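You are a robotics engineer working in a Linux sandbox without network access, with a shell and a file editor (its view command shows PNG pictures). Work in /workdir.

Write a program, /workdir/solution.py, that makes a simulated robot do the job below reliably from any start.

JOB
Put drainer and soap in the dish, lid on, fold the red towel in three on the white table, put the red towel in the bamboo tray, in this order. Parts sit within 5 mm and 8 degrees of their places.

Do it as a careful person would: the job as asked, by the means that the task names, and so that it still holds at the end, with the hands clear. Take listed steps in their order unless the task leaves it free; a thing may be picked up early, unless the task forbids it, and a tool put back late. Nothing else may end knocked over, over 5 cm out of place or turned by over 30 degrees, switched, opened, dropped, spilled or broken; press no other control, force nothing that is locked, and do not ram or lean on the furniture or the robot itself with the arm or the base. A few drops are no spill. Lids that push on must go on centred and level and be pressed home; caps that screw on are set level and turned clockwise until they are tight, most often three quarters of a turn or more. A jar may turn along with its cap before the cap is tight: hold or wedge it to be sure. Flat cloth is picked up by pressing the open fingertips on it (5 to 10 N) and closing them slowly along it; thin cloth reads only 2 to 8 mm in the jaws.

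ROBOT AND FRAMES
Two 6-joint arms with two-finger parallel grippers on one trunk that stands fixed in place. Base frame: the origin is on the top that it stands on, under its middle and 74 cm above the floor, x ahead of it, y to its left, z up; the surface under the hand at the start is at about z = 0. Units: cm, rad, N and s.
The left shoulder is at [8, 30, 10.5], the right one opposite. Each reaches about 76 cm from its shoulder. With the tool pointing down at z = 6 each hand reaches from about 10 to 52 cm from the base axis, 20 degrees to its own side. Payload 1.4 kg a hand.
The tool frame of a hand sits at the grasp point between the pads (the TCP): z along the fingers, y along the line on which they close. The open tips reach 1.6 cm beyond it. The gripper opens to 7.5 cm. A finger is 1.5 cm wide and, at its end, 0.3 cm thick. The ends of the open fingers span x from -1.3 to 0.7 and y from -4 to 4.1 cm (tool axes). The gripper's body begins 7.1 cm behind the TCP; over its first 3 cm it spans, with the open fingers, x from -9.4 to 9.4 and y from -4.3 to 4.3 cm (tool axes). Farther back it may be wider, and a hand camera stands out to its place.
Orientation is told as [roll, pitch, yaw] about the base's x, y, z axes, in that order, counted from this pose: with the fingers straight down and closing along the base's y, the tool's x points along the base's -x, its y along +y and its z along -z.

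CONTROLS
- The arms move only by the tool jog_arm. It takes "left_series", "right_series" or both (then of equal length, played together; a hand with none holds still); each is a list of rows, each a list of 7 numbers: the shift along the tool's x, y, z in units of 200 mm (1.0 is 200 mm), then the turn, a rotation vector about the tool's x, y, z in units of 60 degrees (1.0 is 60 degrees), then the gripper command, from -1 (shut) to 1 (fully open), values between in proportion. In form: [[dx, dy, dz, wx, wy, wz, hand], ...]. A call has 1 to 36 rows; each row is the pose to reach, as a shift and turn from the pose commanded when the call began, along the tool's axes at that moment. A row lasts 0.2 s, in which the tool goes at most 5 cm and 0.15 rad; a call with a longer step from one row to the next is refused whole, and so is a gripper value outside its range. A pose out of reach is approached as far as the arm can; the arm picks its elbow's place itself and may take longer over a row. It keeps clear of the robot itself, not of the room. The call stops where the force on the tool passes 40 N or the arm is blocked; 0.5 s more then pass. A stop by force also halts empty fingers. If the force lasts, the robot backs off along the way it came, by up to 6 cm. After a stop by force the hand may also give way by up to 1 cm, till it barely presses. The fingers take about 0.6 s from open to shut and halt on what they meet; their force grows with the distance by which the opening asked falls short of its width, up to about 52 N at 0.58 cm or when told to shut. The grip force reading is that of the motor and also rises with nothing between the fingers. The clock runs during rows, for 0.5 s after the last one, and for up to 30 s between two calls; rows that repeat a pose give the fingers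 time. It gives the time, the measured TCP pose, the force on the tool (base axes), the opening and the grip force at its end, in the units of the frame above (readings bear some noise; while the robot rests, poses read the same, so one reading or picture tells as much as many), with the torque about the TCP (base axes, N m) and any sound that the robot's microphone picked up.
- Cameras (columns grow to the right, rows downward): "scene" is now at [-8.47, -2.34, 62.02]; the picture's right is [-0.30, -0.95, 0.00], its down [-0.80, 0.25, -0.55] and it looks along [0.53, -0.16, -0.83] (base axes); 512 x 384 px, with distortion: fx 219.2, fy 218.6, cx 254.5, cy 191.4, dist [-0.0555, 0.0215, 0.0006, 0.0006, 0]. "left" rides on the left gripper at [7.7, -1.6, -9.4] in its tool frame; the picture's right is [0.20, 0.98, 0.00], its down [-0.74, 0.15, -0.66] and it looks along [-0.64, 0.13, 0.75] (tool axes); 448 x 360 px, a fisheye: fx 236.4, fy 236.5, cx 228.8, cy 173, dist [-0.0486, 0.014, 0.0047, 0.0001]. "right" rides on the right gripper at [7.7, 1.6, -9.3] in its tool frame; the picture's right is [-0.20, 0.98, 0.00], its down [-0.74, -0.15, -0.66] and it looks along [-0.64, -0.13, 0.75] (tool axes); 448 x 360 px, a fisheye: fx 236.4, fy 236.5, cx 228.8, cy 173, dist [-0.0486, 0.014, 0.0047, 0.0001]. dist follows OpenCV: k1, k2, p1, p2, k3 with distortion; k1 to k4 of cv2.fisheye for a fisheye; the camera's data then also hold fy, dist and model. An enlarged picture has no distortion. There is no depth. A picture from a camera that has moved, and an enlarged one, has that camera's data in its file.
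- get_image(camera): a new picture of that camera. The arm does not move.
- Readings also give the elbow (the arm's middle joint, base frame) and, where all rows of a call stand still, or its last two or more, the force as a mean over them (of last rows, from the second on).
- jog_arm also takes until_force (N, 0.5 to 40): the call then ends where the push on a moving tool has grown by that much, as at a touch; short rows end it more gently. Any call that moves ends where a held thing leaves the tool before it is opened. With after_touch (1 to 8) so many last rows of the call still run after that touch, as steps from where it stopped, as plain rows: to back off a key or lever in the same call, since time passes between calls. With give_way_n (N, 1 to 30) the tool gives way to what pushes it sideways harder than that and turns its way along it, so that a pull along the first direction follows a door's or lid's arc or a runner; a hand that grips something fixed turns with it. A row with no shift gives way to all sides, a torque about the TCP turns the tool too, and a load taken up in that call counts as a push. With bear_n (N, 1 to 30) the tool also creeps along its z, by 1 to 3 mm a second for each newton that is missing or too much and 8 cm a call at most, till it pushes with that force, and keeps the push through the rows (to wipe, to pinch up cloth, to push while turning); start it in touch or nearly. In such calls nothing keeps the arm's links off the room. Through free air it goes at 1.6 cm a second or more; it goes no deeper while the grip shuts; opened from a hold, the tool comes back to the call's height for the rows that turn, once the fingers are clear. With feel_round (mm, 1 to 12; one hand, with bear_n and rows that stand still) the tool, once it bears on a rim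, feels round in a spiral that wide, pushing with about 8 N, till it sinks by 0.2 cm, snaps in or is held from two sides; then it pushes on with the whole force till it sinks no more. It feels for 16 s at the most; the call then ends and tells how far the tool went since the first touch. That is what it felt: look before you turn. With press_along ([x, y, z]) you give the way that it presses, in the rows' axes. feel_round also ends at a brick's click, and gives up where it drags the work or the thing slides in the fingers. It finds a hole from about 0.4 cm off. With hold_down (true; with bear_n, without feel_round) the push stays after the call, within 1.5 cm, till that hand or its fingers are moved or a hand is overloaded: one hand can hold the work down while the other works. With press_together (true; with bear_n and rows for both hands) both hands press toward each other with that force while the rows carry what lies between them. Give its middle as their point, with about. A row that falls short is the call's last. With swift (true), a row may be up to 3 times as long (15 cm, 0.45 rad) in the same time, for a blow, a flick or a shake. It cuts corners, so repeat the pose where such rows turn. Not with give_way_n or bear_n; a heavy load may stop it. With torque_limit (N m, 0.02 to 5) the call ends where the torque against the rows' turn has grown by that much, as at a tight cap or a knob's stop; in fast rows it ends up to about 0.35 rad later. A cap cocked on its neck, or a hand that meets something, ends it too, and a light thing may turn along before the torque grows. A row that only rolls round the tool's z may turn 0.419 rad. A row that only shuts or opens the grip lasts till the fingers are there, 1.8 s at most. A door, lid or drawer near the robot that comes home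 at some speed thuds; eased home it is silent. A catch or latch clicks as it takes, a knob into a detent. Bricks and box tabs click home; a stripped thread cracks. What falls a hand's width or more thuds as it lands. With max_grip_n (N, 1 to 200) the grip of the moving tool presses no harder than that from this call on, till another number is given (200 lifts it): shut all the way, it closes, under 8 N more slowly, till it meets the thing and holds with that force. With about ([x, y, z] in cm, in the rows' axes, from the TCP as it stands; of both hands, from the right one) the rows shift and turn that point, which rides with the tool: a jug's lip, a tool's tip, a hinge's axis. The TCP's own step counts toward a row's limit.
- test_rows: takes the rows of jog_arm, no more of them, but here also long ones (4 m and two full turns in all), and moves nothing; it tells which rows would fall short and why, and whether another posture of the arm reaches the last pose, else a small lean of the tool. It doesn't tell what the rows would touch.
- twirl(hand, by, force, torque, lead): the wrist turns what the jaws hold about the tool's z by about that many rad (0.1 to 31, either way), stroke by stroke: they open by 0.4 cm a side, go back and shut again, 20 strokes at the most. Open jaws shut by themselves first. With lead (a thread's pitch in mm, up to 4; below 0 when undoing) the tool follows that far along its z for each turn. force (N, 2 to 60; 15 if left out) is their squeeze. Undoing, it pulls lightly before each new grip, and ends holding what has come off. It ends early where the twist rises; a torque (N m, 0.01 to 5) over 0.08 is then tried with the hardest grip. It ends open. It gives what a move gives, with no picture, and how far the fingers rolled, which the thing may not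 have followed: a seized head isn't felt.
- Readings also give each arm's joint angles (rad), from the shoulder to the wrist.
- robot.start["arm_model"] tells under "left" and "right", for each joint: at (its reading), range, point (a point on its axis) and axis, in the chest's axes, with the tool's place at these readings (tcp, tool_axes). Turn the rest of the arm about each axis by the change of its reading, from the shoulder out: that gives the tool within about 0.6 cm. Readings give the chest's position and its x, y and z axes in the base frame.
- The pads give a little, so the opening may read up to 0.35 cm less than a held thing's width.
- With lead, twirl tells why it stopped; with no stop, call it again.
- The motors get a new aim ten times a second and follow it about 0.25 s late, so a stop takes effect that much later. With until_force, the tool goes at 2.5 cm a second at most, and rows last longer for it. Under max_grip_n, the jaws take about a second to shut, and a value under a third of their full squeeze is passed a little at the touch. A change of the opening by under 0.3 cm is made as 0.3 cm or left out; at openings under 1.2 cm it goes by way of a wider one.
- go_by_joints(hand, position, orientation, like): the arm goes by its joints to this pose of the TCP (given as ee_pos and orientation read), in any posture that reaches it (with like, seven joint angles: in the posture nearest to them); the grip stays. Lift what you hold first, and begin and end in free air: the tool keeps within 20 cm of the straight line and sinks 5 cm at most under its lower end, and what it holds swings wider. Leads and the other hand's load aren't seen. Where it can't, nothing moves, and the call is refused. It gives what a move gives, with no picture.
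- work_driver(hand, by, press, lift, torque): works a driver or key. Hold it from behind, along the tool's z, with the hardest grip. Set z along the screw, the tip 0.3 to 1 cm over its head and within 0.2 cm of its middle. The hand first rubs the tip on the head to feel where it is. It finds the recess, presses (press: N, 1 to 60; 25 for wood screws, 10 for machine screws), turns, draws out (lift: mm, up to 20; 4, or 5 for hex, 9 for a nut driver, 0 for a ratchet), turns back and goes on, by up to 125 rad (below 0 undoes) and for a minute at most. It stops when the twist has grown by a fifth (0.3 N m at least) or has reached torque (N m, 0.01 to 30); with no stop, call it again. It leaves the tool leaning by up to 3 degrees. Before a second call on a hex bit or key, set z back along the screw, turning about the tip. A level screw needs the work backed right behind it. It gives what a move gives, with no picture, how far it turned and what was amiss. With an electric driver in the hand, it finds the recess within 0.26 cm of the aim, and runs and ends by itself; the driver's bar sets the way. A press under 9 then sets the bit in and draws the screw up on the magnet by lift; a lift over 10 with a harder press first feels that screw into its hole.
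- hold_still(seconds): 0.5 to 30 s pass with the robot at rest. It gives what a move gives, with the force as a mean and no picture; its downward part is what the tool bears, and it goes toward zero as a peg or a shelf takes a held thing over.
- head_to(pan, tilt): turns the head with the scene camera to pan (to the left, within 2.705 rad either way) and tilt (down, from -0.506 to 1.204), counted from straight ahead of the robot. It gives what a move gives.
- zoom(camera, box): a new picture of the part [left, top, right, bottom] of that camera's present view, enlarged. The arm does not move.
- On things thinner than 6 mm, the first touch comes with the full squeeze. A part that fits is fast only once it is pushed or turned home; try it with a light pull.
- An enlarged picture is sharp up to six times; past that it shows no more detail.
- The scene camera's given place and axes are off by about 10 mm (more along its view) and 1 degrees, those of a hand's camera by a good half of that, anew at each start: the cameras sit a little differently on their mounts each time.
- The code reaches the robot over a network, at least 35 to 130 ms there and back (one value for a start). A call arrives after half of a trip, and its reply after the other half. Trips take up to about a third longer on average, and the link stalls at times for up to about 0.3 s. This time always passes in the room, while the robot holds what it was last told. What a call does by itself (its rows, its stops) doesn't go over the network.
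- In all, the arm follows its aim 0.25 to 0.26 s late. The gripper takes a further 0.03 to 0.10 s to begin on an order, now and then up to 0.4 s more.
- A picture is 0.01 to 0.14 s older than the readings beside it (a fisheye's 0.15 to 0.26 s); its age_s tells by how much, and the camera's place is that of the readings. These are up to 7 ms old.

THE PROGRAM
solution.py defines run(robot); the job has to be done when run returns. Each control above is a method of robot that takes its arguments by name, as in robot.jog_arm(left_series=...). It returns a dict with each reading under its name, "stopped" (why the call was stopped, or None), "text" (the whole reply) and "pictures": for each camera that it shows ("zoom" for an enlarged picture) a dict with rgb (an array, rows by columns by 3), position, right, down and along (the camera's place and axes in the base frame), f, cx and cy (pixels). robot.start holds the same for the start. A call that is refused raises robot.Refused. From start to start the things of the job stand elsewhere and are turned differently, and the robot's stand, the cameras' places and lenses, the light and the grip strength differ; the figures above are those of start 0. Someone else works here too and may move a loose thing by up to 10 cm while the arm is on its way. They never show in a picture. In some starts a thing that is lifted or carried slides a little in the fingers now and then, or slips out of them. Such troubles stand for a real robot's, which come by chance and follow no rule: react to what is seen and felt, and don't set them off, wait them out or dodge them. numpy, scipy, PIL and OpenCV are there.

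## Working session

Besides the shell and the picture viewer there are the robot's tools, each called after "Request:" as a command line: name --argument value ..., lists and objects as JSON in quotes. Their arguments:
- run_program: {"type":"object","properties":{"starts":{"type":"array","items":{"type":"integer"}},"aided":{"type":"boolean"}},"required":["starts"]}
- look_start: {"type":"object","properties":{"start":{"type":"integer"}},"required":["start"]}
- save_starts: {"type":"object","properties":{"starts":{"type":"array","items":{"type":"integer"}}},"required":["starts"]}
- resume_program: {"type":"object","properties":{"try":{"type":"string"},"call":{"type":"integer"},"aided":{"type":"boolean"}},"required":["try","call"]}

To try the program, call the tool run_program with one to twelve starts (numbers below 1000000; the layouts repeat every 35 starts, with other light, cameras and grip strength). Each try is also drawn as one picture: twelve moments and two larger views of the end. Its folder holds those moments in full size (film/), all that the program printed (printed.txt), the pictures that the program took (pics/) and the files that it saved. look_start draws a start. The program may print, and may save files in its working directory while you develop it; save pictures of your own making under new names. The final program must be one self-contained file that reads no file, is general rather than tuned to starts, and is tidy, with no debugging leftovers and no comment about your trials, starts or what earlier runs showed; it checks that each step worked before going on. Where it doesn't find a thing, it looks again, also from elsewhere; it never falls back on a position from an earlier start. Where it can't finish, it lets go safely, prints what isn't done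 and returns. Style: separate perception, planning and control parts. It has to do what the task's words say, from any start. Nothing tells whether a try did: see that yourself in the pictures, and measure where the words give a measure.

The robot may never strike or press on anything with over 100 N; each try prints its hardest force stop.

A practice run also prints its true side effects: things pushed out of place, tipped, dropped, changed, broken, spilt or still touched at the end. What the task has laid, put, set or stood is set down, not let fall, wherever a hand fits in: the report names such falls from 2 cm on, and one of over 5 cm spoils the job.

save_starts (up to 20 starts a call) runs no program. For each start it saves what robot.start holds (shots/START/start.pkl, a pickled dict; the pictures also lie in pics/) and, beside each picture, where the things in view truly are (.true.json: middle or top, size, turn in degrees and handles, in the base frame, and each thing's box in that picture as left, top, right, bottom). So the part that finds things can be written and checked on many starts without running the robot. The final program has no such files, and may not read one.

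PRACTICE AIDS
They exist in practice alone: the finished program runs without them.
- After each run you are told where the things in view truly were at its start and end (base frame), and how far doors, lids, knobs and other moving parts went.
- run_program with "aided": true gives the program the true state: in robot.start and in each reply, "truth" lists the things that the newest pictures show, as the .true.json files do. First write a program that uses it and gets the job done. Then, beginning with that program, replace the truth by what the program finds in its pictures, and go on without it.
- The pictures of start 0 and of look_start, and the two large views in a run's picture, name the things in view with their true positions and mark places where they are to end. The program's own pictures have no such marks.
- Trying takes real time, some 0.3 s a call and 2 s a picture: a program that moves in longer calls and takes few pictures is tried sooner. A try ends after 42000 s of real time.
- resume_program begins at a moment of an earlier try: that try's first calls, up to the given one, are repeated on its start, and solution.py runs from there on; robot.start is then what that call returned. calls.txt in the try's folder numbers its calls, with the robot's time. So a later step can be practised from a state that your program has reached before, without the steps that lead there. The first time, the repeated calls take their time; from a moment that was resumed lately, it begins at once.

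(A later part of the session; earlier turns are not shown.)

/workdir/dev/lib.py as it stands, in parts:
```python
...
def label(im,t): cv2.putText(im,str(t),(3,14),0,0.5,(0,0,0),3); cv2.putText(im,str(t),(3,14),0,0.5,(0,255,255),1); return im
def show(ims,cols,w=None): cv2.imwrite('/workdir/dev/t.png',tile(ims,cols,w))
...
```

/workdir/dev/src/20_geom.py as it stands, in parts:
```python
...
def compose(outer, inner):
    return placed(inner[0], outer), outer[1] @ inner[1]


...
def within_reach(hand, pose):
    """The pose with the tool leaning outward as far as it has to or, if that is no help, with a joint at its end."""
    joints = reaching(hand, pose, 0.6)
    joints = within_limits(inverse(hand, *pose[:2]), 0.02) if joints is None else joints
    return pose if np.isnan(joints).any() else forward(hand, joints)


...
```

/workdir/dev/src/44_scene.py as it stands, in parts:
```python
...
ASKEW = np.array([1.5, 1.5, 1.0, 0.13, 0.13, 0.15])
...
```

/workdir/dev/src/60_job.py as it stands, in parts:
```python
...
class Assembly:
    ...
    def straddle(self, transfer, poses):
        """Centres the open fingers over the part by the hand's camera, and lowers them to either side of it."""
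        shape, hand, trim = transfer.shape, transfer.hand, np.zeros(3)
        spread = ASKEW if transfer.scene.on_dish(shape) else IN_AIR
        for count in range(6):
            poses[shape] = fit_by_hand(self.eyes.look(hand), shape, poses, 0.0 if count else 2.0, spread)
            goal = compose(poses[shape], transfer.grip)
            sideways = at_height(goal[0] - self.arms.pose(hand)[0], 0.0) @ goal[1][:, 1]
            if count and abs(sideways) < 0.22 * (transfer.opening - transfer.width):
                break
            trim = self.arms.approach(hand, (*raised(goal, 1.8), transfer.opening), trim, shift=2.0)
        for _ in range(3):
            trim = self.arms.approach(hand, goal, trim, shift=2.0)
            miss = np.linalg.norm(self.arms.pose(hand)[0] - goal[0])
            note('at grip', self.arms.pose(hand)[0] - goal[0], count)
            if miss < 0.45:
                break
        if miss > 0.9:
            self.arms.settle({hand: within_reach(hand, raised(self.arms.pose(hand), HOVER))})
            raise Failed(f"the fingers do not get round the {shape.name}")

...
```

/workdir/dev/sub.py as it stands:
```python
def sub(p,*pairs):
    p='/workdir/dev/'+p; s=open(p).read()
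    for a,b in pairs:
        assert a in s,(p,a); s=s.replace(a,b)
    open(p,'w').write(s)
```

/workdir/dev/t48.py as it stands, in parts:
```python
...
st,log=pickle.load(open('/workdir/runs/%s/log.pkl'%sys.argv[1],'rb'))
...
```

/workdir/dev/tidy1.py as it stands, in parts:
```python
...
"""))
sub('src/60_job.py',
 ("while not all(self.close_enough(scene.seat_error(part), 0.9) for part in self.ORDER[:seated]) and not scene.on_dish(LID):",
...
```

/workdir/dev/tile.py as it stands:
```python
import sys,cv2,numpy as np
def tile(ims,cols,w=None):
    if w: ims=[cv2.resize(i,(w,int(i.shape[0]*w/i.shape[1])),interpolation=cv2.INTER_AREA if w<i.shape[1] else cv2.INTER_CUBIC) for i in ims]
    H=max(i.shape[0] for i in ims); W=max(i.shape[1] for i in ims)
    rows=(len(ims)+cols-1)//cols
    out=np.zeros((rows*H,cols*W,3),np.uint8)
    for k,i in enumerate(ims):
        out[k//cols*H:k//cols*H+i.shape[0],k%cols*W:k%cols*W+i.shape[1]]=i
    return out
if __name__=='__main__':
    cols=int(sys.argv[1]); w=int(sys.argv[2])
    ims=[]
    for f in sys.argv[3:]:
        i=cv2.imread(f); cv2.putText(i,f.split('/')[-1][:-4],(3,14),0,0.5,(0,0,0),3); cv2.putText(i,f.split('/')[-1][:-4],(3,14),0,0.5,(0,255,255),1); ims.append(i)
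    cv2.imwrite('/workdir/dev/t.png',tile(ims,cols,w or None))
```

View /workdir/dev/t.png

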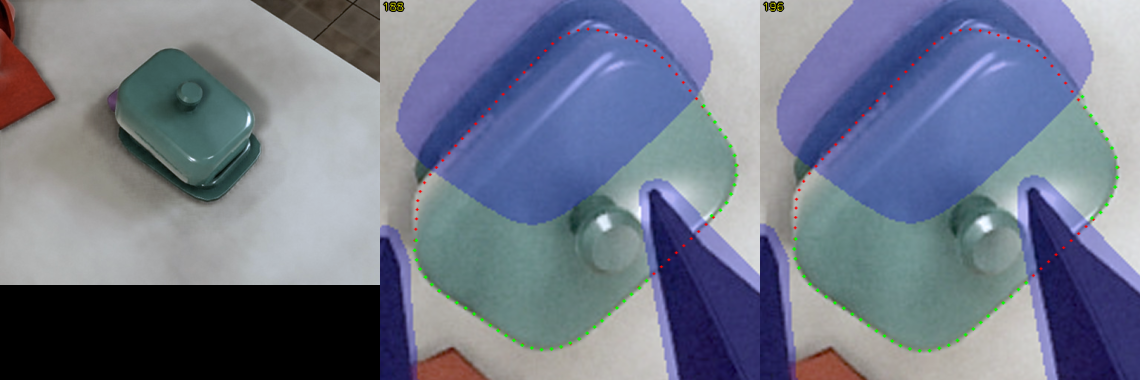

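```bash
cd /workdir/dev && python3 - <<'E'
from sub import sub
sub('src/60_job.py',('''            goal = compose(poses[shape], transfer.grip)
''','''            goal = compose(poses[shape], transfer.grip)
            goal = within_reach(hand, goal) if spread is ASKEW else goal
'''))
E
bash mk.sh light; awk 'length>120 && !/note\(/' src/*.py
```

```text
(no output)
```

Request:
run_program --starts '[540,549,551,558,560,561,562,563,564,565,566,567]'

```text
start 540: the program ran to its end; ended at 302 s after 224 calls; force stops 0; side effects: none; picture: runs/037_start540/film.png
truly, at the start (base frame, cm): teal soap dish middle [33.1, -3.9, 0.7], turned 49.0 degrees; slatted soap drainer middle [33.8, -18.1, 0.7], turned -114.0 degrees; purple soap bar middle [19.1, 7.4, 1.0], turned 137.0 degrees; teal china lid middle [17.1, -12.9, 3.2], turned -118.0 degrees; red towel middle [41.1, 22.0, 2.0], its own corners [[55.2, 18.4, 0.8], [43.4, 28.8, 0.3], [26.9, 34.8, 4.1], [38.3, 9.1, 0.3]], 29% lying open; white table top [36.2, 25.1, 0.0], turned 46.0 degrees; bamboo tray middle [62.5, 46.9, 1.4], turned 65.0 degrees
truly, at the end (base frame, cm): teal soap dish middle [33.4, -4.5, 0.7], turned 47.0 degrees; teal china lid middle [33.6, -4.5, 3.7], turned -133.0 degrees; red towel middle [63.4, 46.4, 1.8], its own corners [[80.9, 43.7, 0.9], [55.8, 57.5, 0.9], [46.0, 44.3, 0.9], [74.4, 40.7, 0.9]], 35% lying open; white table top [36.2, 25.1, 0.0], turned 46.0 degrees; bamboo tray inside top [62.3, 46.1, 0.6], turned 61.0 degrees
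The job is done.

start 549: the program ran to its end; ended at 293 s after 223 calls; force stops 0; side effects: none; picture: runs/037_start549/film.png
truly, at the start (base frame, cm): teal soap dish middle [39.0, -50.8, 0.7], turned -43.0 degrees; slatted soap drainer middle [19.6, -24.3, 0.7], turned 81.0 degrees; purple soap bar middle [51.4, -26.9, 1.0], turned 135.0 degrees; teal china lid middle [12.3, -48.5, 3.2], turned 62.0 degrees; red towel middle [34.0, -12.0, 1.9], its own corners [[45.4, -3.4, 0.3], [30.3, -5.8, 0.3], [14.8, -16.6, 3.2], [42.4, -23.3, 0.3]], 32% lying open; white table top [26.1, -8.2, 0.0], turned 77.0 degrees; bamboo tray inside top [44.7, 19.2, 0.6], turned 67.0 degrees; bamboo tray middle [44.7, 19.2, 1.4], turned 67.0 degrees; lint roller middle [9.1, 53.0, 2.6], turned 81.0 degrees
truly, at the end (base frame, cm): teal soap dish middle [39.0, -50.8, 0.7], turned -43.0 degrees; teal china lid middle [39.1, -50.9, 3.7], turned 137.0 degrees; red towel middle [41.7, 18.7, 1.7], its own corners [[58.1, 20.6, 1.0], [30.9, 30.8, 1.9], [25.7, 16.3, 0.9], [52.8, 9.4, 0.9]], 32% lying open; white table top [26.1, -8.2, 0.0], turned 77.0 degrees; bamboo tray inside top [43.8, 19.0, 0.6], turned 65.0 degrees
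The job is done.

start 551: the program ran to its end; ended at 352 s after 233 calls; force stops 0; side effects: none; picture: runs/037_start551/film.png
truly, at the start (base frame, cm): teal soap dish middle [26.8, 7.2, 0.7], turned 145.0 degrees; slatted soap drainer middle [42.6, -14.2, 0.7], turned -50.0 degrees; purple soap bar middle [32.8, -5.0, 1.0], turned -18.0 degrees; teal china lid middle [21.4, -15.1, 3.2], turned 0.0 degrees; red towel middle [49.5, 18.4, 2.1], its own corners [[63.7, 17.4, 0.6], [49.8, 25.3, 0.3], [42.3, 27.7, 3.6], [48.5, 5.8, 0.3]], 25% lying open; white table top [41.7, 24.4, 0.0], turned 47.0 degrees; bamboo tray inside top [70.5, 52.0, 0.6], turned 40.0 degrees; bamboo tray middle [70.5, 52.0, 1.4], turned 40.0 degrees
truly, at the end (base frame, cm): teal soap dish middle [26.8, 7.2, 0.7], turned 145.0 degrees; teal china lid middle [26.7, 7.0, 3.7], turned -35.0 degrees; red towel middle [70.4, 52.6, 1.7], its own corners [[74.3, 36.1, 0.9], [56.1, 58.4, 1.0], [66.6, 68.8, 2.0], [85.9, 47.1, 1.1]], 33% lying open; white table top [41.7, 24.4, 0.0], turned 47.0 degrees; bamboo tray inside top [70.5, 53.5, 0.6], turned 42.0 degrees
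The job is done.

start 558: the program ran to its end; ended at 470 s after 452 calls; force stops 0; side effects: none; picture: runs/037_start558/film.png
truly, at the start (base frame, cm): teal soap dish middle [55.4, -7.5, 0.7], turned -146.0 degrees; slatted soap drainer middle [49.3, 6.4, 0.7], turned -156.0 degrees; purple soap bar middle [34.1, -0.1, 1.0], turned 1.0 degrees; teal china lid middle [21.4, -14.1, 3.2], turned 85.0 degrees; red towel middle [32.0, 22.3, 2.0], its own corners [[42.1, 32.2, 0.3], [27.3, 27.1, 0.3], [22.2, 22.8, 3.0], [41.5, 12.7, 0.3]], 26% lying open; white table top [27.1, 20.7, 0.0], turned 101.0 degrees; bamboo tray inside top [21.7, 58.9, 0.6], turned 95.0 degrees; succulent middle [11.2, -44.6, 5.3], turned 101.0 degrees; bamboo tray middle [21.7, 58.9, 1.4], turned 95.0 degrees
truly, at the end (base frame, cm): teal soap dish middle [55.2, -7.7, 0.7], turned -146.0 degrees; teal china lid middle [55.1, -7.5, 3.7], turned 34.0 degrees; red towel middle [22.6, 58.9, 1.5], its own corners [[37.3, 66.8, 1.4], [8.3, 66.9, 1.3], [8.8, 49.5, 0.9], [37.6, 51.8, 0.9]], 35% lying open; white table top [27.1, 20.7, 0.0], turned 101.0 degrees; bamboo tray inside top [21.8, 58.9, 0.6], turned 95.0 degrees
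The job is done.

start 560: the program ran to its end; ended at 289 s after 217 calls; force stops 0; side effects: none; picture: runs/037_start560/film.png
truly, at the start (base frame, cm): teal soap dish middle [36.2, -34.8, 0.7], turned 57.0 degrees; slatted soap drainer middle [46.4, -19.6, 0.7], turned 160.0 degrees; purple soap bar middle [35.4, -11.2, 1.0], turned -110.0 degrees; teal china lid middle [18.6, -16.9, 3.2], turned -149.0 degrees; red towel middle [43.0, 4.0, 1.8], its own corners [[56.0, 10.4, 0.3], [40.1, 10.7, 0.3], [22.4, 2.6, 0.5], [48.8, -9.4, 0.3]], 33% lying open; white table top [31.8, 7.7, 0.0], turned 76.0 degrees; bamboo tray inside top [47.2, 46.7, 0.6], turned 97.0 degrees; bamboo tray middle [47.2, 46.7, 1.4], turned 97.0 degrees
truly, at the end (base frame, cm): teal soap dish middle [36.2, -34.8, 0.7], turned 57.0 degrees; teal china lid middle [36.1, -34.5, 3.7], turned -123.0 degrees; red towel middle [46.2, 47.2, 1.8], its own corners [[61.4, 54.4, 0.9], [32.7, 54.6, 0.9], [33.9, 37.6, 0.9], [45.9, 44.5, 0.9]], 34% lying open; white table top [31.8, 7.7, 0.0], turned 76.0 degrees; bamboo tray inside top [47.2, 46.7, 0.6], turned 93.0 degrees
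The job is done.

start 561: the program ran to its end; ended at 275 s after 212 calls; force stops 0; side effects: none; picture: runs/037_start561/film.png
truly, at the start (base frame, cm): teal soap dish middle [29.5, -15.7, 0.7], turned 160.0 degrees; slatted soap drainer middle [28.7, 4.7, 0.7], turned 119.0 degrees; purple soap bar middle [47.3, -7.7, 1.0], turned 30.0 degrees; teal china lid middle [14.7, 13.3, 3.2], turned -87.0 degrees; red towel middle [52.7, 8.2, 2.0], its own corners [[66.3, 2.8, 0.7], [55.3, 14.6, 0.3], [37.9, 21.7, 1.7], [48.6, -3.7, 0.3]], 29% lying open; white table top [45.7, 22.0, 0.0], turned 32.0 degrees; bamboo tray inside top [78.5, 42.1, 0.6], turned 44.0 degrees; bamboo tray middle [78.5, 42.1, 1.4], turned 44.0 degrees
truly, at the end (base frame, cm): teal soap dish middle [29.5, -15.7, 0.7], turned 160.0 degrees; teal china lid middle [29.7, -15.6, 3.7], turned -20.0 degrees; red towel middle [79.2, 43.0, 1.5], its own corners [[95.3, 39.0, 2.4], [72.9, 58.2, 1.9], [63.0, 46.8, 1.2], [83.1, 26.7, 1.2]], 37% lying open; white table top [45.7, 22.0, 0.0], turned 32.0 degrees; bamboo tray inside top [78.6, 43.3, 0.6], turned 46.0 degrees
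The job is done.

start 562: the program ran to its end; ended at 277 s after 210 calls; force stops 0; side effects: none; picture: runs/037_start562/film.png
truly, at the start (base frame, cm): teal soap dish middle [20.4, -21.2, 0.7], turned -87.0 degrees; slatted soap drainer middle [21.9, 5.6, 0.7], turned 129.0 degrees; purple soap bar middle [42.7, -1.4, 1.0], turned -75.0 degrees; teal china lid middle [10.0, -7.6, 3.2], turned -128.0 degrees; red towel middle [35.0, 20.1, 2.0], its own corners [[46.5, 28.5, 2.3], [32.3, 26.8, 0.3], [16.9, 23.0, 4.4], [39.8, 7.5, 0.3]], 29% lying open; white table top [27.0, 24.4, 0.0], turned 56.0 degrees; bamboo tray inside top [55.7, 54.8, 0.6], turned 52.0 degrees; bamboo tray middle [55.7, 54.8, 1.4], turned 52.0 degrees
truly, at the end (base frame, cm): teal soap dish middle [19.9, -21.2, 0.7], turned -86.0 degrees; teal china lid middle [19.8, -21.2, 3.7], turned -86.0 degrees; red towel middle [55.4, 54.9, 1.5], its own corners [[71.9, 50.9, 1.7], [49.7, 70.5, 0.9], [39.4, 58.1, 0.9], [62.7, 40.8, 1.8]], 35% lying open; white table top [27.0, 24.4, 0.0], turned 56.0 degrees; bamboo tray inside top [55.7, 55.2, 0.6], turned 54.0 degrees
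The job is done.

start 563: the program ran to its end; ended at 338 s after 288 calls; force stops 0; side effects: none; picture: runs/037_start563/film.png
truly, at the start (base frame, cm): teal soap dish middle [30.4, -19.6, 0.7], turned 174.0 degrees; slatted soap drainer middle [43.7, -16.0, 0.7], turned 56.0 degrees; purple soap bar middle [50.6, -0.8, 1.0], turned -154.0 degrees; teal china lid middle [48.5, -35.7, 3.2], turned 175.0 degrees; red towel middle [35.9, 7.8, 2.0], its own corners [[48.0, 16.0, 0.9], [32.0, 13.4, 0.3], [16.5, 4.5, 2.7], [43.4, -2.6, 0.3]], 29% lying open; white table top [24.8, 5.7, 0.0], turned 89.0 degrees; bamboo tray inside top [37.3, 33.7, 0.6], turned 97.0 degrees; bamboo tray middle [37.3, 33.7, 1.4], turned 97.0 degrees
truly, at the end (base frame, cm): teal soap dish middle [30.5, -19.0, 0.7], turned 174.0 degrees; teal china lid middle [30.7, -18.8, 3.7], turned 174.0 degrees; red towel middle [35.7, 32.9, 1.5], its own corners [[50.2, 41.8, 1.0], [20.5, 40.6, 0.9], [22.3, 23.4, 0.9], [50.8, 27.3, 0.9]], 36% lying open; white table top [24.8, 5.7, 0.0], turned 89.0 degrees; bamboo tray inside top [35.8, 34.2, 0.6], turned 94.0 degrees
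The job is done.

start 564: the program ran to its end; ended at 327 s after 244 calls; force stops 0; side effects: none; picture: runs/037_start564/film.png
truly, at the start (base frame, cm): teal soap dish middle [34.1, -27.7, 0.7], turned 71.0 degrees; slatted soap drainer middle [32.9, -40.6, 0.7], turned -3.0 degrees; purple soap bar middle [48.1, -9.6, 1.0], turned 65.0 degrees; teal china lid middle [17.7, -12.4, 3.2], turned -131.0 degrees; red towel middle [34.2, 5.8, 2.0], its own corners [[47.5, 10.2, 0.8], [32.1, 12.5, 0.3], [25.8, 12.1, 3.2], [38.1, -6.6, 0.3]], 27% lying open; white table top [26.8, 7.5, 0.0], turned 76.0 degrees; bamboo tray inside top [36.1, 45.9, 0.6], turned 88.0 degrees; bamboo tray middle [36.1, 45.9, 1.4], turned 88.0 degrees
truly, at the end (base frame, cm): teal soap dish middle [34.1, -27.5, 0.7], turned 71.0 degrees; teal china lid middle [34.2, -27.4, 3.7], turned -109.0 degrees; red towel middle [36.6, 44.7, 1.5], its own corners [[50.4, 37.1, 0.9], [22.0, 36.9, 1.1], [22.0, 53.2, 1.0], [51.6, 52.8, 1.5]], 36% lying open; white table top [26.8, 7.5, 0.0], turned 76.0 degrees; bamboo tray inside top [36.1, 45.6, 0.6], turned 87.0 degrees
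The job is done.

start 565: the program ran to its end; ended at 296 s after 225 calls; force stops 0; side effects: none; picture: runs/037_start565/film.png
truly, at the start (base frame, cm): teal soap dish middle [21.1, -16.4, 0.7], turned 158.0 degrees; slatted soap drainer middle [41.8, -44.5, 0.7], turned -177.0 degrees; purple soap bar middle [36.4, -21.0, 1.0], turned -88.0 degrees; teal china lid middle [50.3, -22.2, 3.2], turned 103.0 degrees; red towel middle [35.7, 5.6, 2.0], its own corners [[49.5, 8.9, 0.4], [34.1, 12.3, 0.3], [28.0, 11.3, 3.3], [37.4, -7.2, 0.3]], 26% lying open; white table top [30.7, 6.9, 0.0], turned 77.0 degrees; bamboo tray inside top [40.4, 37.5, 0.6], turned 59.0 degrees; bamboo tray middle [40.4, 37.5, 1.4], turned 59.0 degrees
truly, at the end (base frame, cm): teal soap dish middle [20.6, -16.2, 0.7], turned 158.0 degrees; teal china lid middle [20.5, -16.1, 3.7], turned 158.0 degrees; red towel middle [41.9, 38.1, 1.7], its own corners [[58.4, 37.6, 1.2], [33.3, 51.6, 1.6], [25.8, 37.2, 0.9], [48.8, 23.7, 0.9]], 33% lying open; white table top [30.7, 6.9, 0.0], turned 77.0 degrees; bamboo tray inside top [41.4, 37.7, 0.6], turned 58.0 degrees; bamboo tray middle [41.4, 37.7, 1.4], turned 58.0 degrees
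The job is done.

start 566: the program ran to its end; ended at 276 s after 210 calls; force stops 0; side effects: none; picture: runs/037_start566/film.png
truly, at the start (base frame, cm): teal soap dish middle [23.3, -24.7, 0.7], turned 15.0 degrees; slatted soap drainer middle [37.9, -11.5, 0.7], turned -37.0 degrees; purple soap bar middle [50.6, 2.7, 1.0], turned 177.0 degrees; teal china lid middle [19.2, -0.2, 3.2], turned 144.0 degrees; red towel middle [32.6, 15.6, 1.9], its own corners [[47.0, 16.3, 0.9], [33.4, 22.8, 0.3], [13.4, 22.6, 0.3], [31.3, 3.1, 0.3]], 31% lying open; white table top [25.2, 21.0, 0.0], turned 59.0 degrees; bamboo tray inside top [43.1, 44.3, 0.6], turned 58.0 degrees; bamboo tray middle [43.1, 44.3, 1.4], turned 58.0 degrees
truly, at the end (base frame, cm): teal soap dish middle [23.2, -24.1, 0.7], turned 14.0 degrees; teal china lid middle [23.4, -24.3, 3.7], turned -166.0 degrees; red towel middle [43.7, 43.8, 1.6], its own corners [[61.3, 42.7, 0.9], [37.3, 59.9, 0.9], [26.8, 44.4, 1.0], [51.0, 32.2, 0.9]], 37% lying open; white table top [25.2, 21.0, 0.0], turned 59.0 degrees; bamboo tray inside top [42.3, 43.7, 0.6], turned 56.0 degrees
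The job is done.

start 567: the program ran to its end; ended at 403 s after 344 calls; force stops 0; side effects: none; picture: runs/037_start567/film.png
truly, at the start (base frame, cm): teal soap dish middle [39.5, -22.0, 0.7], turned 25.0 degrees; slatted soap drainer middle [41.2, -43.0, 0.7], turned 160.0 degrees; purple soap bar middle [53.1, -18.9, 1.0], turned 2.0 degrees; teal china lid middle [21.5, -33.6, 3.2], turned -57.0 degrees; red towel middle [34.9, -0.7, 2.0], its own corners [[47.7, 5.5, 1.0], [32.0, 5.6, 0.3], [24.2, 4.8, 2.4], [38.8, -12.7, 0.3]], 26% lying open; white table top [30.5, -0.2, 0.0], turned 87.0 degrees; bamboo tray inside top [38.9, 30.7, 0.6], turned 80.0 degrees; bamboo tray middle [38.9, 30.7, 1.4], turned 80.0 degrees
truly, at the end (base frame, cm): teal soap dish middle [39.4, -22.1, 0.7], turned 24.0 degrees; teal china lid middle [39.5, -22.2, 3.7], turned 24.0 degrees; red towel middle [38.8, 31.9, 2.6], its own corners [[24.1, 35.1, 3.2], [48.9, 21.1, 0.9], [51.0, 39.3, 0.9], [27.1, 36.2, 1.6]], 25% lying open; white table top [30.5, -0.2, 0.0], turned 87.0 degrees; bamboo tray inside top [39.0, 31.0, 0.6], turned 80.0 degrees; bamboo tray middle [39.0, 31.0, 1.4], turned 80.0 degrees
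Not done: the towel: the towel does not lie folded in the tray.
```

```bash
cd /workdir/dev && grep -v "found\| fit \|width\|relative" ../runs/037_start567/out.txt | sed -n '/PARTS/,$p' | cut -c1-190 | head -60; python3 - <<'E'
exec(open('/workdir/dev/lib.py').read())
ims=[]
for s in (540,560,567):
    fs=sorted(glob.glob(f'/workdir/runs/037_start{s}/*_towel.jpg'))[1:6]
    ims+=[label(cv2.imread(f),str(s)+' '+os.path.basename(f)[:4]) for f in (fs+fs[-1:]*5)[:5]]
show(ims,5,310)
E
```

```text
93 84s/230 PARTS [None,None,None]
98 84s/235 towel [[35.61,-2.74],0.22,28.68,19.92] 368.38 0 False
98 84s/236 spread site [46.0,2.0,0.0] 0.20
98 84s/236 slide left [-0.1,-12.05,3.15] 0.00 [38.78,30.62,4.53] [38.78,40.62,4.53]
100 88s/243 rim at 0.50
103 92s/248 rim 0.78 [-0.12,-12.06,3.04]
104 96s/258 slid [0.19,0.01,-0.34] [0.01,-0.0,0.0] 0.78 [-10.90,-8.20,-4.40]
114 102s/271 towel [[35.57,-2.74],0.22,28.60,19.89] 368.06 0 False
114 102s/272 spread site [46.0,2.0,0.0] 0.20
114 102s/272 spread site [46.0,2.0,0.0] 0.20
114 102s/276 pinch left [21.6,1.83] 0.13 0.54
115 111s/285 pinch right [37.38,-10.26] 0.09 0.21
118 115s/295 flat left [-0.63,-1.23]
118 115s/295 aimed left [-0.51,-0.74] 0.92
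119 115s/296 flat right [0.27,-0.13]
119 115s/296 aimed right [0.27,-0.13] 0.95
120 118s/306 pressed {left:[[-0.2,0.0,0.83],[-1.20,1.00,16.50]],right:[[0.02,-0.27,0.08],[-3.00,-0.70,13.50]]}
122 122s/330 lifted {left:0.52,right:0.39}
133 148s/450 towel [[30.97,4.24],1.73,31.02,28.89] 783.88 1 False
133 148s/451 spread site [46.0,2.0,0.0] 0.20
133 148s/455 fold site [32.0,2.0,0.17] 3.19
133 148s/457 pinch left [39.83,19.45] 0.09 0.00
134 160s/472 pinch right [45.48,-5.37] 0.13 0.09
137 165s/479 flat left [0.5,0.0]
137 165s/479 aimed left [0.5,0.0] 0.96
138 165s/481 flat right [0.3,0.0]
138 165s/481 aimed right [0.3,0.0] 0.90
139 168s/487 pressed {left:[[0.08,-0.04,0.08],[-3.00,-1.70,10.80]],right:[[0.13,-0.14,0.24],[-9.10,-3.60,11.10]]}
141 170s/503 lifted {left:0.40,right:0.40}
145 182s/564 lower edge [32.0,2.0,0.17] [30.6,2.6,0.17] 29.57 0.94 0.95
145 182s/565 touch down 5.64 5.85
148 186s/586 lower edge [30.6,2.6,0.17] [30.55,2.65,0.16] 29.62 0.95 0.95
158 203s/642 towel [[38.9,4.01],1.74,30.34,17.03] 494.53 2 True
158 203s/644 stow -11.50 7.75 [36.46,43.45,2.45] [0.20,0.36]
158 203s/644 slide left [-0.1,12.05,3.15] 0.00 [39.46,40.45,4.54] [36.46,43.45,-0.7]
160 208s/649 rim at 0.00
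163 212s/654 rim 0.78 [-0.14,11.96,2.92]
165 219s/674 slid [0.06,0.24,-0.44] [0.0,-0.0,-0.01] 0.78 [-4.40,-0.90,-3.20]
175 226s/690 towel [[38.88,4.0],1.74,30.31,16.97] 494.41 2 True
175 226s/692 stow -11.50 4.27 [36.64,43.67,2.45] [0.20,0.28]
175 226s/692 pinch left [31.3,14.38] 0.20 2.67
176 231s/697 pinch right [35.14,-8.3] 0.28 1.93
179 236s/703 aimed left [0.15,0.03] 0.89
180 236s/704 aimed right [-0.05,-0.01] 0.92
183 241s/725 pressed {left:[[1.22,0.36,0.81],[-1.70,0.70,5.70]],right:[[1.12,0.0,0.82],[-2.00,1.00,6.60]]}
185 244s/754 lifted {left:1.04,right:0.95}
196 272s/894 towel [[35.52,46.55],0.62,28.67,18.80] 358.91 0 False
196 272s/894 spread site [46.0,2.0,0.0] 0.20
196 272s/895 spread site [46.0,2.0,0.0] 0.20
196 272s/896 spread site [46.0,2.0,0.0] 0.20
196 272s/896 spread site [46.0,2.0,0.0] 0.20
196 272s/897 failed the towel's corners are out of reach
201 272s/903 towel [[35.53,46.54],0.63,28.70,18.76] 358.75 0 False
201 272s/904 spread site [46.0,2.0,0.0] 0.20
201 272s/905 spread site [46.0,2.0,0.0] 0.20
201 272s/905 spread site [46.0,2.0,0.0] 0.20
201 272s/906 spread site [46.0,2.0,0.0] 0.20
201 272s/907 failed the towel's corners are out of reach
206 272s/913 towel [[35.52,46.55],0.62,28.67,18.81] 359.41 0 False
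206 272s/913 spread site [46.0,2.0,0.0] 0.20
```

View /workdir/dev/t.png

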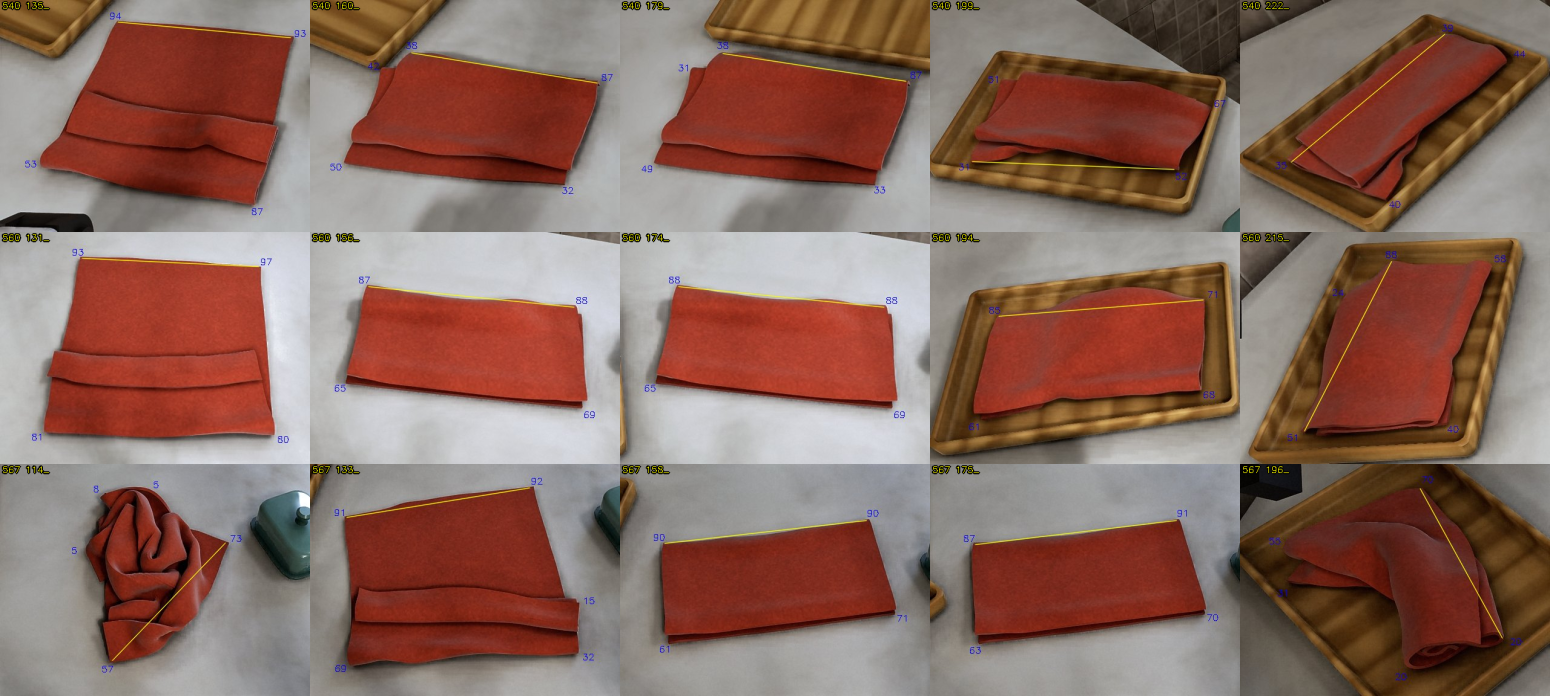

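```bash
cd /workdir/dev && cat > t68.py <<'E'
exec(open('/workdir/dev/lib.py').read())
import re
for d in sorted(glob.glob('/workdir/runs/'+sys.argv[1]+'_start*')):
    out=open(d+'/out.txt').read().split('\n')
    ks=[i for i,l in enumerate(out) if ' stow ' in l]
    if not ks: continue
    k=ks[-1]; rest=out[k:]
    lifted=[l for l in rest if ' lifted ' in l]
    if not lifted: continue
    n=int(lifted[-1].split()[0]); st,log=pickle.load(open(d+'/log.pkl','rb'))
    W=[(log[j][3]['left_width'],log[j][3]['right_width']) for j in range(n-2,n+4) if 'left_width' in log[j][3] and log[j][3]['left_width']<3]
    tw=[l for l in out[:k] if ' towel ' in l][-1].split(']')[1].split(',')[-1]
    ta=next(l for l in rest if ' towel [' in l).split(']')[1].split(',')[-2:]
    pr=re.findall(r'\[\[[^,]*,[^,]*,([^\]]*)\],\[[^,]*,[^,]*,([^\]]*)\]',next(l for l in rest if ' pressed ' in l))
    print(d[-10]+d[-3:],'w',tw,'tilt',out[k].split()[-1],'L',*[w[0] for w in W],'R',*[w[1] for w in W],'n',len(lifted),'z,f',*['%s,%s'%p for p in pr],'after',*ta)
E
python3 t68.py '03[4567]'; cat t48.py | head -12; sed -n '183,192p' ../runs/037_start567/calls.txt | cut -c1-150; ls ../runs/037_start567/film
```

```text
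4525 w 17.66 tilt [0.20,0.36] L 1.09 1.09 1.01 1.01 R 0.94 0.94 0.9 0.86 n 1 z,f 0.75,5.00 0.4,5.50 after 31.06 17.50
4526 w 18.07 tilt [0.22,0.22] L 0.84 0.8 0.8 0.76 R 1.04 1.04 1.04 1.0 n 1 z,f 0.46,4.30 1.21,3.80 after 32.80 17.83
4527 w 18.36 tilt [0.20,0.36] L 0.94 0.94 0.9 0.9 R 0.9 0.83 0.76 0.72 n 1 z,f 0.37,5.70 0.86,1.50 after 31.61 18.29
4528 w 18.01 tilt [0.20,0.28] L 0.82 0.79 0.79 0.77 R 0.84 0.79 0.77 0.77 n 1 z,f 0.29,11.40 0.81,8.30 after 31.64 19.18
4529 w 17.87 tilt [0.22,0.28] L 0.86 0.8 0.78 0.78 R 0.89 0.87 0.86 0.84 n 1 z,f 0.64,6.10 0.56,7.00 after 30.76 18.44
4530 w 18.77 tilt [0.22,0.36] L 0.81 0.79 0.79 0.77 R 0.84 0.77 0.75 0.75 n 1 z,f 0.93,5.70 0.66,6.60 after 31.83 18.29
4531 w 17.85 tilt [0.28,0.28] L 0.79 0.73 0.7 0.7 R 0.85 0.82 0.79 0.79 n 1 z,f 1.0,5.70 0.82,5.30 after 31.41 17.76
4532 w 18.25 tilt [0.22,0.28] L 0.88 0.86 0.85 0.85 R 0.92 0.79 0.77 0.76 n 1 z,f 0.89,5.80 0.74,7.60 after 31.07 18.07
4533 w 17.94 tilt [0.22,0.36] L 0.82 0.8 0.8 0.8 R 1.04 1.0 0.96 0.94 n 1 z,f 0.74,6.20 0.98,7.10 after 31.75 20.09
4534 w 18.70 tilt [0.20,0.28] L 0.82 0.8 0.8 0.8 R 0.82 0.8 0.78 0.76 n 1 z,f 0.44,5.80 1.34,2.90 after 31.80 19.43
4535 w 18.45 tilt [0.22,0.36] L 0.72 0.72 0.7 0.7 R 1.22 1.16 1.02 1.0 n 2 z,f 0.6,6.50 0.59,7.40 after 31.11 18.36
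4536 w 18.16 tilt [0.20,0.36] L 0.85 0.78 0.78 0.78 R 0.82 0.8 0.78 0.78 n 1 z,f 0.48,7.20 0.98,7.20 after 32.35 18.20
5537 w 17.73 tilt [0.20,0.36] L 0.89 0.89 0.84 0.82 R 1.09 1.02 0.84 0.82 n 1 z,f 0.51,7.70 0.69,8.60 after 32.16 16.46
5538 w 17.13 tilt [0.20,0.28] L 0.85 0.83 0.82 0.78 R 0.77 0.74 0.7 0.7 n 1 z,f 0.51,6.90 0.86,3.80 after 31.56 17.95
5539 w 16.75 tilt [0.20,0.28] L 0.79 0.7 0.7 0.7 R 0.98 0.95 0.91 0.9 n 1 z,f 1.24,7.80 1.24,4.30 after 31.21 19.33
5540 w 17.22 tilt [0.20,0.28] L 0.8 0.8 0.78 0.78 R 0.7 0.7 0.63 0.59 n 2 z,f 0.45,11.10 2.77,1.50 after 32.88 18.70
5541 w 17.25 tilt [0.22,0.36] L 1.09 1.09 1.06 1.06 R 0.9 0.86 0.83 0.8 n 1 z,f 0.95,5.80 0.7,8.20 after 31.21 17.44
5542 w 17.03 tilt [0.22,0.36] L 1.06 0.99 0.99 0.99 R 1.03 1.03 0.99 0.95 n 1 z,f 0.67,5.00 0.36,9.80 after 31.88 17.44
5543 w 16.93 tilt [0.20,0.44] L 1.04 1.02 1.02 1.0 R 1.24 1.22 1.1 0.96 n 1 z,f 0.57,6.40 0.87,4.90 after 32.96 17.26
5544 w 18.76 tilt [0.20,0.44] L 0.97 0.94 0.94 0.9 R 1.15 1.04 1.04 0.94 n 1 z,f 0.63,6.10 1.05,6.10 after 32.61 18.43
5545 w 17.76 tilt [0.20,0.36] L 0.95 0.91 0.91 0.91 R 1.06 1.04 1.03 1.01 n 1 z,f 0.79,4.90 1.02,7.40 after 32.49 17.72
5546 w 17.40 tilt [0.22,0.36] L 1.03 0.94 0.92 0.87 R 0.9 0.83 0.81 0.78 n 1 z,f 0.67,5.20 0.72,5.90 after 32.14 17.44
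5547 w 17.15 tilt [0.22,0.36] L 0.94 0.94 0.92 0.91 R 0.96 0.94 0.86 0.86 n 1 z,f 0.73,5.60 0.57,4.80 after 31.51 17.58
5548 w 17.35 tilt [0.20,0.36] L 1.09 1.09 1.06 1.06 R 0.85 0.83 0.82 0.8 n 1 z,f 1.65,4.10 0.9,4.80 after 31.11 17.44
6550 w 16.95 tilt [0.22,0.28] L 0.92 0.92 0.92 0.92 R 1.3 1.15 1.11 1.07 n 2 z,f 1.06,6.50 0.98,7.50 after 31.73 17.52
6552 w 17.72 tilt [0.20,0.36] L 0.97 0.94 0.91 0.91 R 0.86 0.83 0.79 0.77 n 1 z,f 0.59,6.80 1.0,8.00 after 31.73 15.70
6553 w 15.90 tilt [0.20,0.36] L 1.19 1.05 0.84 0.84 R 0.95 0.92 0.86 0.81 n 1 z,f 0.72,5.40 0.54,2.20 after 31.19 18.12
6554 w 17.02 tilt [0.28,0.44] L 0.94 0.94 0.9 0.86 R 1.09 1.05 0.97 0.9 n 1 z,f 0.63,10.00 0.67,5.90 after 32.51 17.01
6555 w 18.30 tilt [0.22,0.28] L 0.78 0.78 0.78 0.78 R 0.88 0.8 0.78 0.73 n 1 z,f 0.76,5.90 0.65,8.10 after 30.96 18.33
6556 w 17.01 tilt [0.20,0.28] L 0.82 0.82 0.8 0.78 R 1.07 1.05 0.92 0.88 n 1 z,f 0.54,11.10 1.49,7.10 after 33.34 16.90
6557 w 18.22 tilt [0.28,0.22] L 0.85 0.78 0.77 0.77 R 0.82 0.8 0.78 0.78 n 1 z,f 0.96,5.60 0.65,5.80 after 30.71 18.59
6559 w 18.56 tilt [0.20,0.36] L 0.88 0.88 0.84 0.84 R 0.88 0.84 0.8 0.77 n 1 z,f 0.82,4.10 0.97,6.30 after 32.23 18.34
7540 w 19.65 tilt [0.20,0.36] L 0.87 0.85 0.82 0.8 R 1.14 1.12 1.07 1.04 n 1 z,f 0.68,7.40 2.12,6.10 after 33.72 19.80
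7549 w 16.56 tilt [0.22,0.28] L 1.04 1.04 1.01 1.04 R 0.86 0.83 0.79 0.79 n 1 z,f 0.71,6.10 0.75,9.80 after 31.20 16.72
7551 w 18.50 tilt [0.20,0.44] L 1.04 0.96 0.94 0.91 R 0.99 0.91 0.88 0.86 n 1 z,f 0.5,7.10 1.22,2.50 after 32.39 17.44
7558 w 18.36 tilt [0.20,0.44] L 0.87 0.84 0.79 0.79 R 1.06 1.03 0.96 0.95 n 1 z,f 0.66,7.50 0.88,5.80 after 31.01 18.49
7560 w 17.05 tilt [0.20,0.36] L 1.08 1.04 1.04 1.04 R 0.76 0.76 0.76 0.72 n 1 z,f 0.76,6.10 0.3,8.90 after 30.15 19.83
7561 w 17.43 tilt [0.20,0.36] L 1.09 0.86 0.82 0.76 R 0.99 0.92 0.86 0.86 n 1 z,f 0.44,7.80 1.4,6.60 after 31.76 19.33
7562 w 16.65 tilt [0.20,0.28] L 0.82 0.82 0.79 0.79 R 1.07 1.04 0.98 0.91 n 1 z,f 0.42,4.70 0.87,4.50 after 31.91 16.64
7563 w 17.32 tilt [0.20,0.28] L 1.24 1.24 1.04 1.02 R 1.05 1.04 0.94 0.92 n 1 z,f 0.3,7.90 0.79,6.80 after 32.27 19.04
7564 w 17.78 tilt [0.22,0.28] L 0.9 0.86 0.86 0.83 R 1.18 1.18 1.09 1.02 n 2 z,f 0.56,6.90 0.6,7.10 after 31.60 17.71
7565 w 18.52 tilt [0.22,0.36] L 0.86 0.81 0.78 0.78 R 0.89 0.84 0.78 0.78 n 1 z,f 0.92,5.90 0.61,5.40 after 30.94 17.93
7566 w 18.17 tilt [0.22,0.28] L 0.86 0.82 0.81 0.79 R 0.87 0.83 0.81 0.75 n 1 z,f 0.79,4.70 0.85,5.30 after 33.16 18.96
7567 w 16.97 tilt [0.20,0.28] L 1.06 1.04 1.02 1.02 0.99 R 0.97 0.95 0.7 0.63 0.48 n 1 z,f 0.81,5.70 0.82,6.60 after 28.67 18.80
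exec(open('/workdir/dev/lib.py').read())
st,log=pickle.load(open('/workdir/runs/%s/log.pkl'%sys.argv[1],'rb'))
for n in map(int,sys.argv[3:]):
    _,name,kw,r=log[n-1]; h=sys.argv[2]
    print(n,name,[ (k,len(v)) for k,v in kw.items() if 'series' in k],np.array(r[h+'_ee_pos']),np.delete(r[h+'_joint angles'],2),r[h+'_wrist_force'],(r['stopped'] or '')[:400])
183 240.8 s jog_arm
184 243.3 s jog_arm
185 244.4 s jog_arm
186 253.4 s jog_arm
187 255.2 s jog_arm
188 259.2 s jog_arm
189 261.6 s jog_arm
190 266.7 s jog_arm
191 271.7 s jog_arm
192 271.7 s get_image
00_0s.png
01_96s.png
02_272s.png
03_300s.png
04_321s.png
05_333s.png
06_345s.png
07_357s.png
08_368s.png
09_377s.png
10_402s.png
11_403s.png
```

```bash
cd /workdir/dev && ls -t exp | paste -s; cat spy.py | cut -c1-200; cat exp/$(ls -t exp | grep -i "stow\|stack" | head -1) | cut -c1-200
```

```text
light.py	p4.py	p2.py	p3.py	e15.py	e14.py	c5.py	e13.py	e12.py	e11.py	c4.py	oldsteer.py	p1.py	e10.py	c3.py	c2.py	oldplan.py	e9.py	e8.py	e7.py	e6.py	e5.py	e4.py	cl.py	e3.py	e2.py	e1.py
import os, pickle, time
class Spy:
    """dev only: logs every call."""
    def __init__(s, robot):
        s._r = robot; s.start = robot.start; s.Refused = robot.Refused; s.log = []; s.last = robot.start; s.t0 = time.time(); s.t = robot.start['time']
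        s.out = open('out.txt', 'w'); s.truths = {t['name']: t for t in robot.start.get('truth', [])}
        global SPY; SPY = s
    def __getattr__(s, name):
        f = getattr(s._r, name)
        def g(**kw):
            r = f(**kw); s.last = r; s.t = r.get('time', s.t)
            for t in r.get('truth', []): s.truths[t['name']] = t
            s.log.append((len(s.log) + 1, name, kw, {**r, 'pictures': {c: {**p, 'rgb': cv2.imencode('.jpg', p['rgb'], [cv2.IMWRITE_JPEG_QUALITY, 93, cv2.IMWRITE_JPEG_SAMPLING_FACTOR, cv2.IMWRITE_JPEG_
            odd = [l for l in r['text'].split('\n') if 'out of reach' in l]
            if r.get('stopped') or odd: note('!', name, (r.get('stopped') or '')[:110], odd or '')
            return r
        return g
    def save(s): pickle.dump((s.start, s.log), open('log.pkl', 'wb'))
    def truth(s, key): return next((t for n, t in s.truths.items() if key in n), None)
SPY = None
def _fmt(a):
    if isinstance(a, np.ndarray): return str(np.round(a, 2).tolist()).replace(' ', '')
    if isinstance(a, (float, np.floating)): return '%.2f' % a
    if isinstance(a, dict): return '{' + ','.join(f'{k}:{_fmt(v)}' for k, v in a.items()) + '}'
    if isinstance(a, (list, tuple)): return '[' + ','.join(_fmt(v) for v in a) + ']'
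    return str(a)
def note(*a):
    if SPY is None: print(*map(_fmt, a)); return
    print(len(SPY.log), '%.0fs/%.0f' % (SPY.t, time.time() - SPY.t0), *map(_fmt, a), file=SPY.out, flush=True)
def start_number(): return int(os.getcwd().split('start')[-1].split('_')[0])
def guarded(f):
    def run(robot):
        import traceback
        robot = Spy(robot)
        try: f(robot)
        except Exception as e: note('CRASH' if not isinstance(e, Failed) else 'FAILED', traceback.format_exc()[-700:])
        finally: robot.save()
    return run
def keep_fit(view, shape, pose, hidden):
    im = np.ascontiguousarray((np.clip(view.rgb, 0, 1) * 255).astype(np.uint8)[..., ::-1]); hid = view.hidden | hidden
    im[hid] = im[hid] * 0.7 + np.array([60, 0, 0]); im = cv2.resize(im, None, fx=1.5, fy=1.5, interpolation=cv2.INTER_CUBIC)
    for p in view.project(placed(outline(view, shape, pose), pose)) * 1.5 + 0.25:
        if np.all(np.abs(p) < 3000): cv2.circle(im, tuple((p * 16).astype(int).tolist()), 16, (0, 0, 255), -1, cv2.LINE_AA, 4)
    cv2.imwrite(f'{len(SPY.log):03d}_{shape.name}.jpg', im, [cv2.IMWRITE_JPEG_QUALITY, 80])
def true_thing(shape):
    key = {'soap': 'soap bar'}.get(shape.name, shape.name)
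    return next((t for n, t in SPY.truths.items() if key in n and 'inside' not in n and 'goal' not in n), None)
def truth_error(shape):
    t, d = true_thing(shape), true_thing(DISH)
    if t is None or d is None: return None
    e = (np.array(t['centre']) - d['centre']) @ turn_about(2, np.radians(d['yaw']))
    return [*e[:2], t['centre'][2] - shape.height / 2, wrap(t['yaw'] - d['yaw'], 180), t['tilt']]
def _u8(view): return np.ascontiguousarray((np.clip(view.rgb, 0, 1) * 255).astype(np.uint8)[..., ::-1])
def _save(tag, im): cv2.imwrite(f'{len(SPY.log):03d}_{tag}.jpg', im, [cv2.IMWRITE_JPEG_QUALITY, 85])
def towel_truth(tag):
    t = SPY.truth('towel')
    if t: note('T', tag, np.round(t['own_corners'], 1), t['lies_open'], t['top_z'])
def keep_towel(view, towel):
    im = _u8(view)
    for c in towel.corners:
        p = view.project(at_height(c.tip - 1.5 * direction(c.inward), 0.3)).astype(int); cv2.putText(im, '%d' % (c.quality * 100), (int(p[0]) - 8, int(p[1]) + 4), 0, 0.5, (255, 0, 0), 1)
    for e in towel.likely_edges(towel.corners)[:1]: cv2.polylines(im, [view.project(at_height([c.tip for c in e], 0.3)).astype(np.int32)], False, (0, 255, 255), 1, cv2.LINE_AA)
    _save('towel', im); note('towel', towel.box(), towel.area, len(towel.open_edges()), towel.is_stack()); towel_truth('look')
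def keep_hands(eyes, hands, tag):
    for h in hands: _save(f'{tag}_{h}', _u8(eyes.look(h)))
def keep_scene(eyes, site, tag):
    if not hasattr(keep_scene, 'whole'): keep_scene.whole = eyes.look('scene')
    P = [at_height(at_site(site, a, b), 0) for a in (-15, 15) for b in (-18, 18)] + [eyes.arms.pose(h)[0] for h in HANDS if eyes.arms.opening[h] < 1]
    _save(tag, _u8(eyes.enlarge('scene', keep_scene.whole, np.array(P)))); towel_truth(tag)
```

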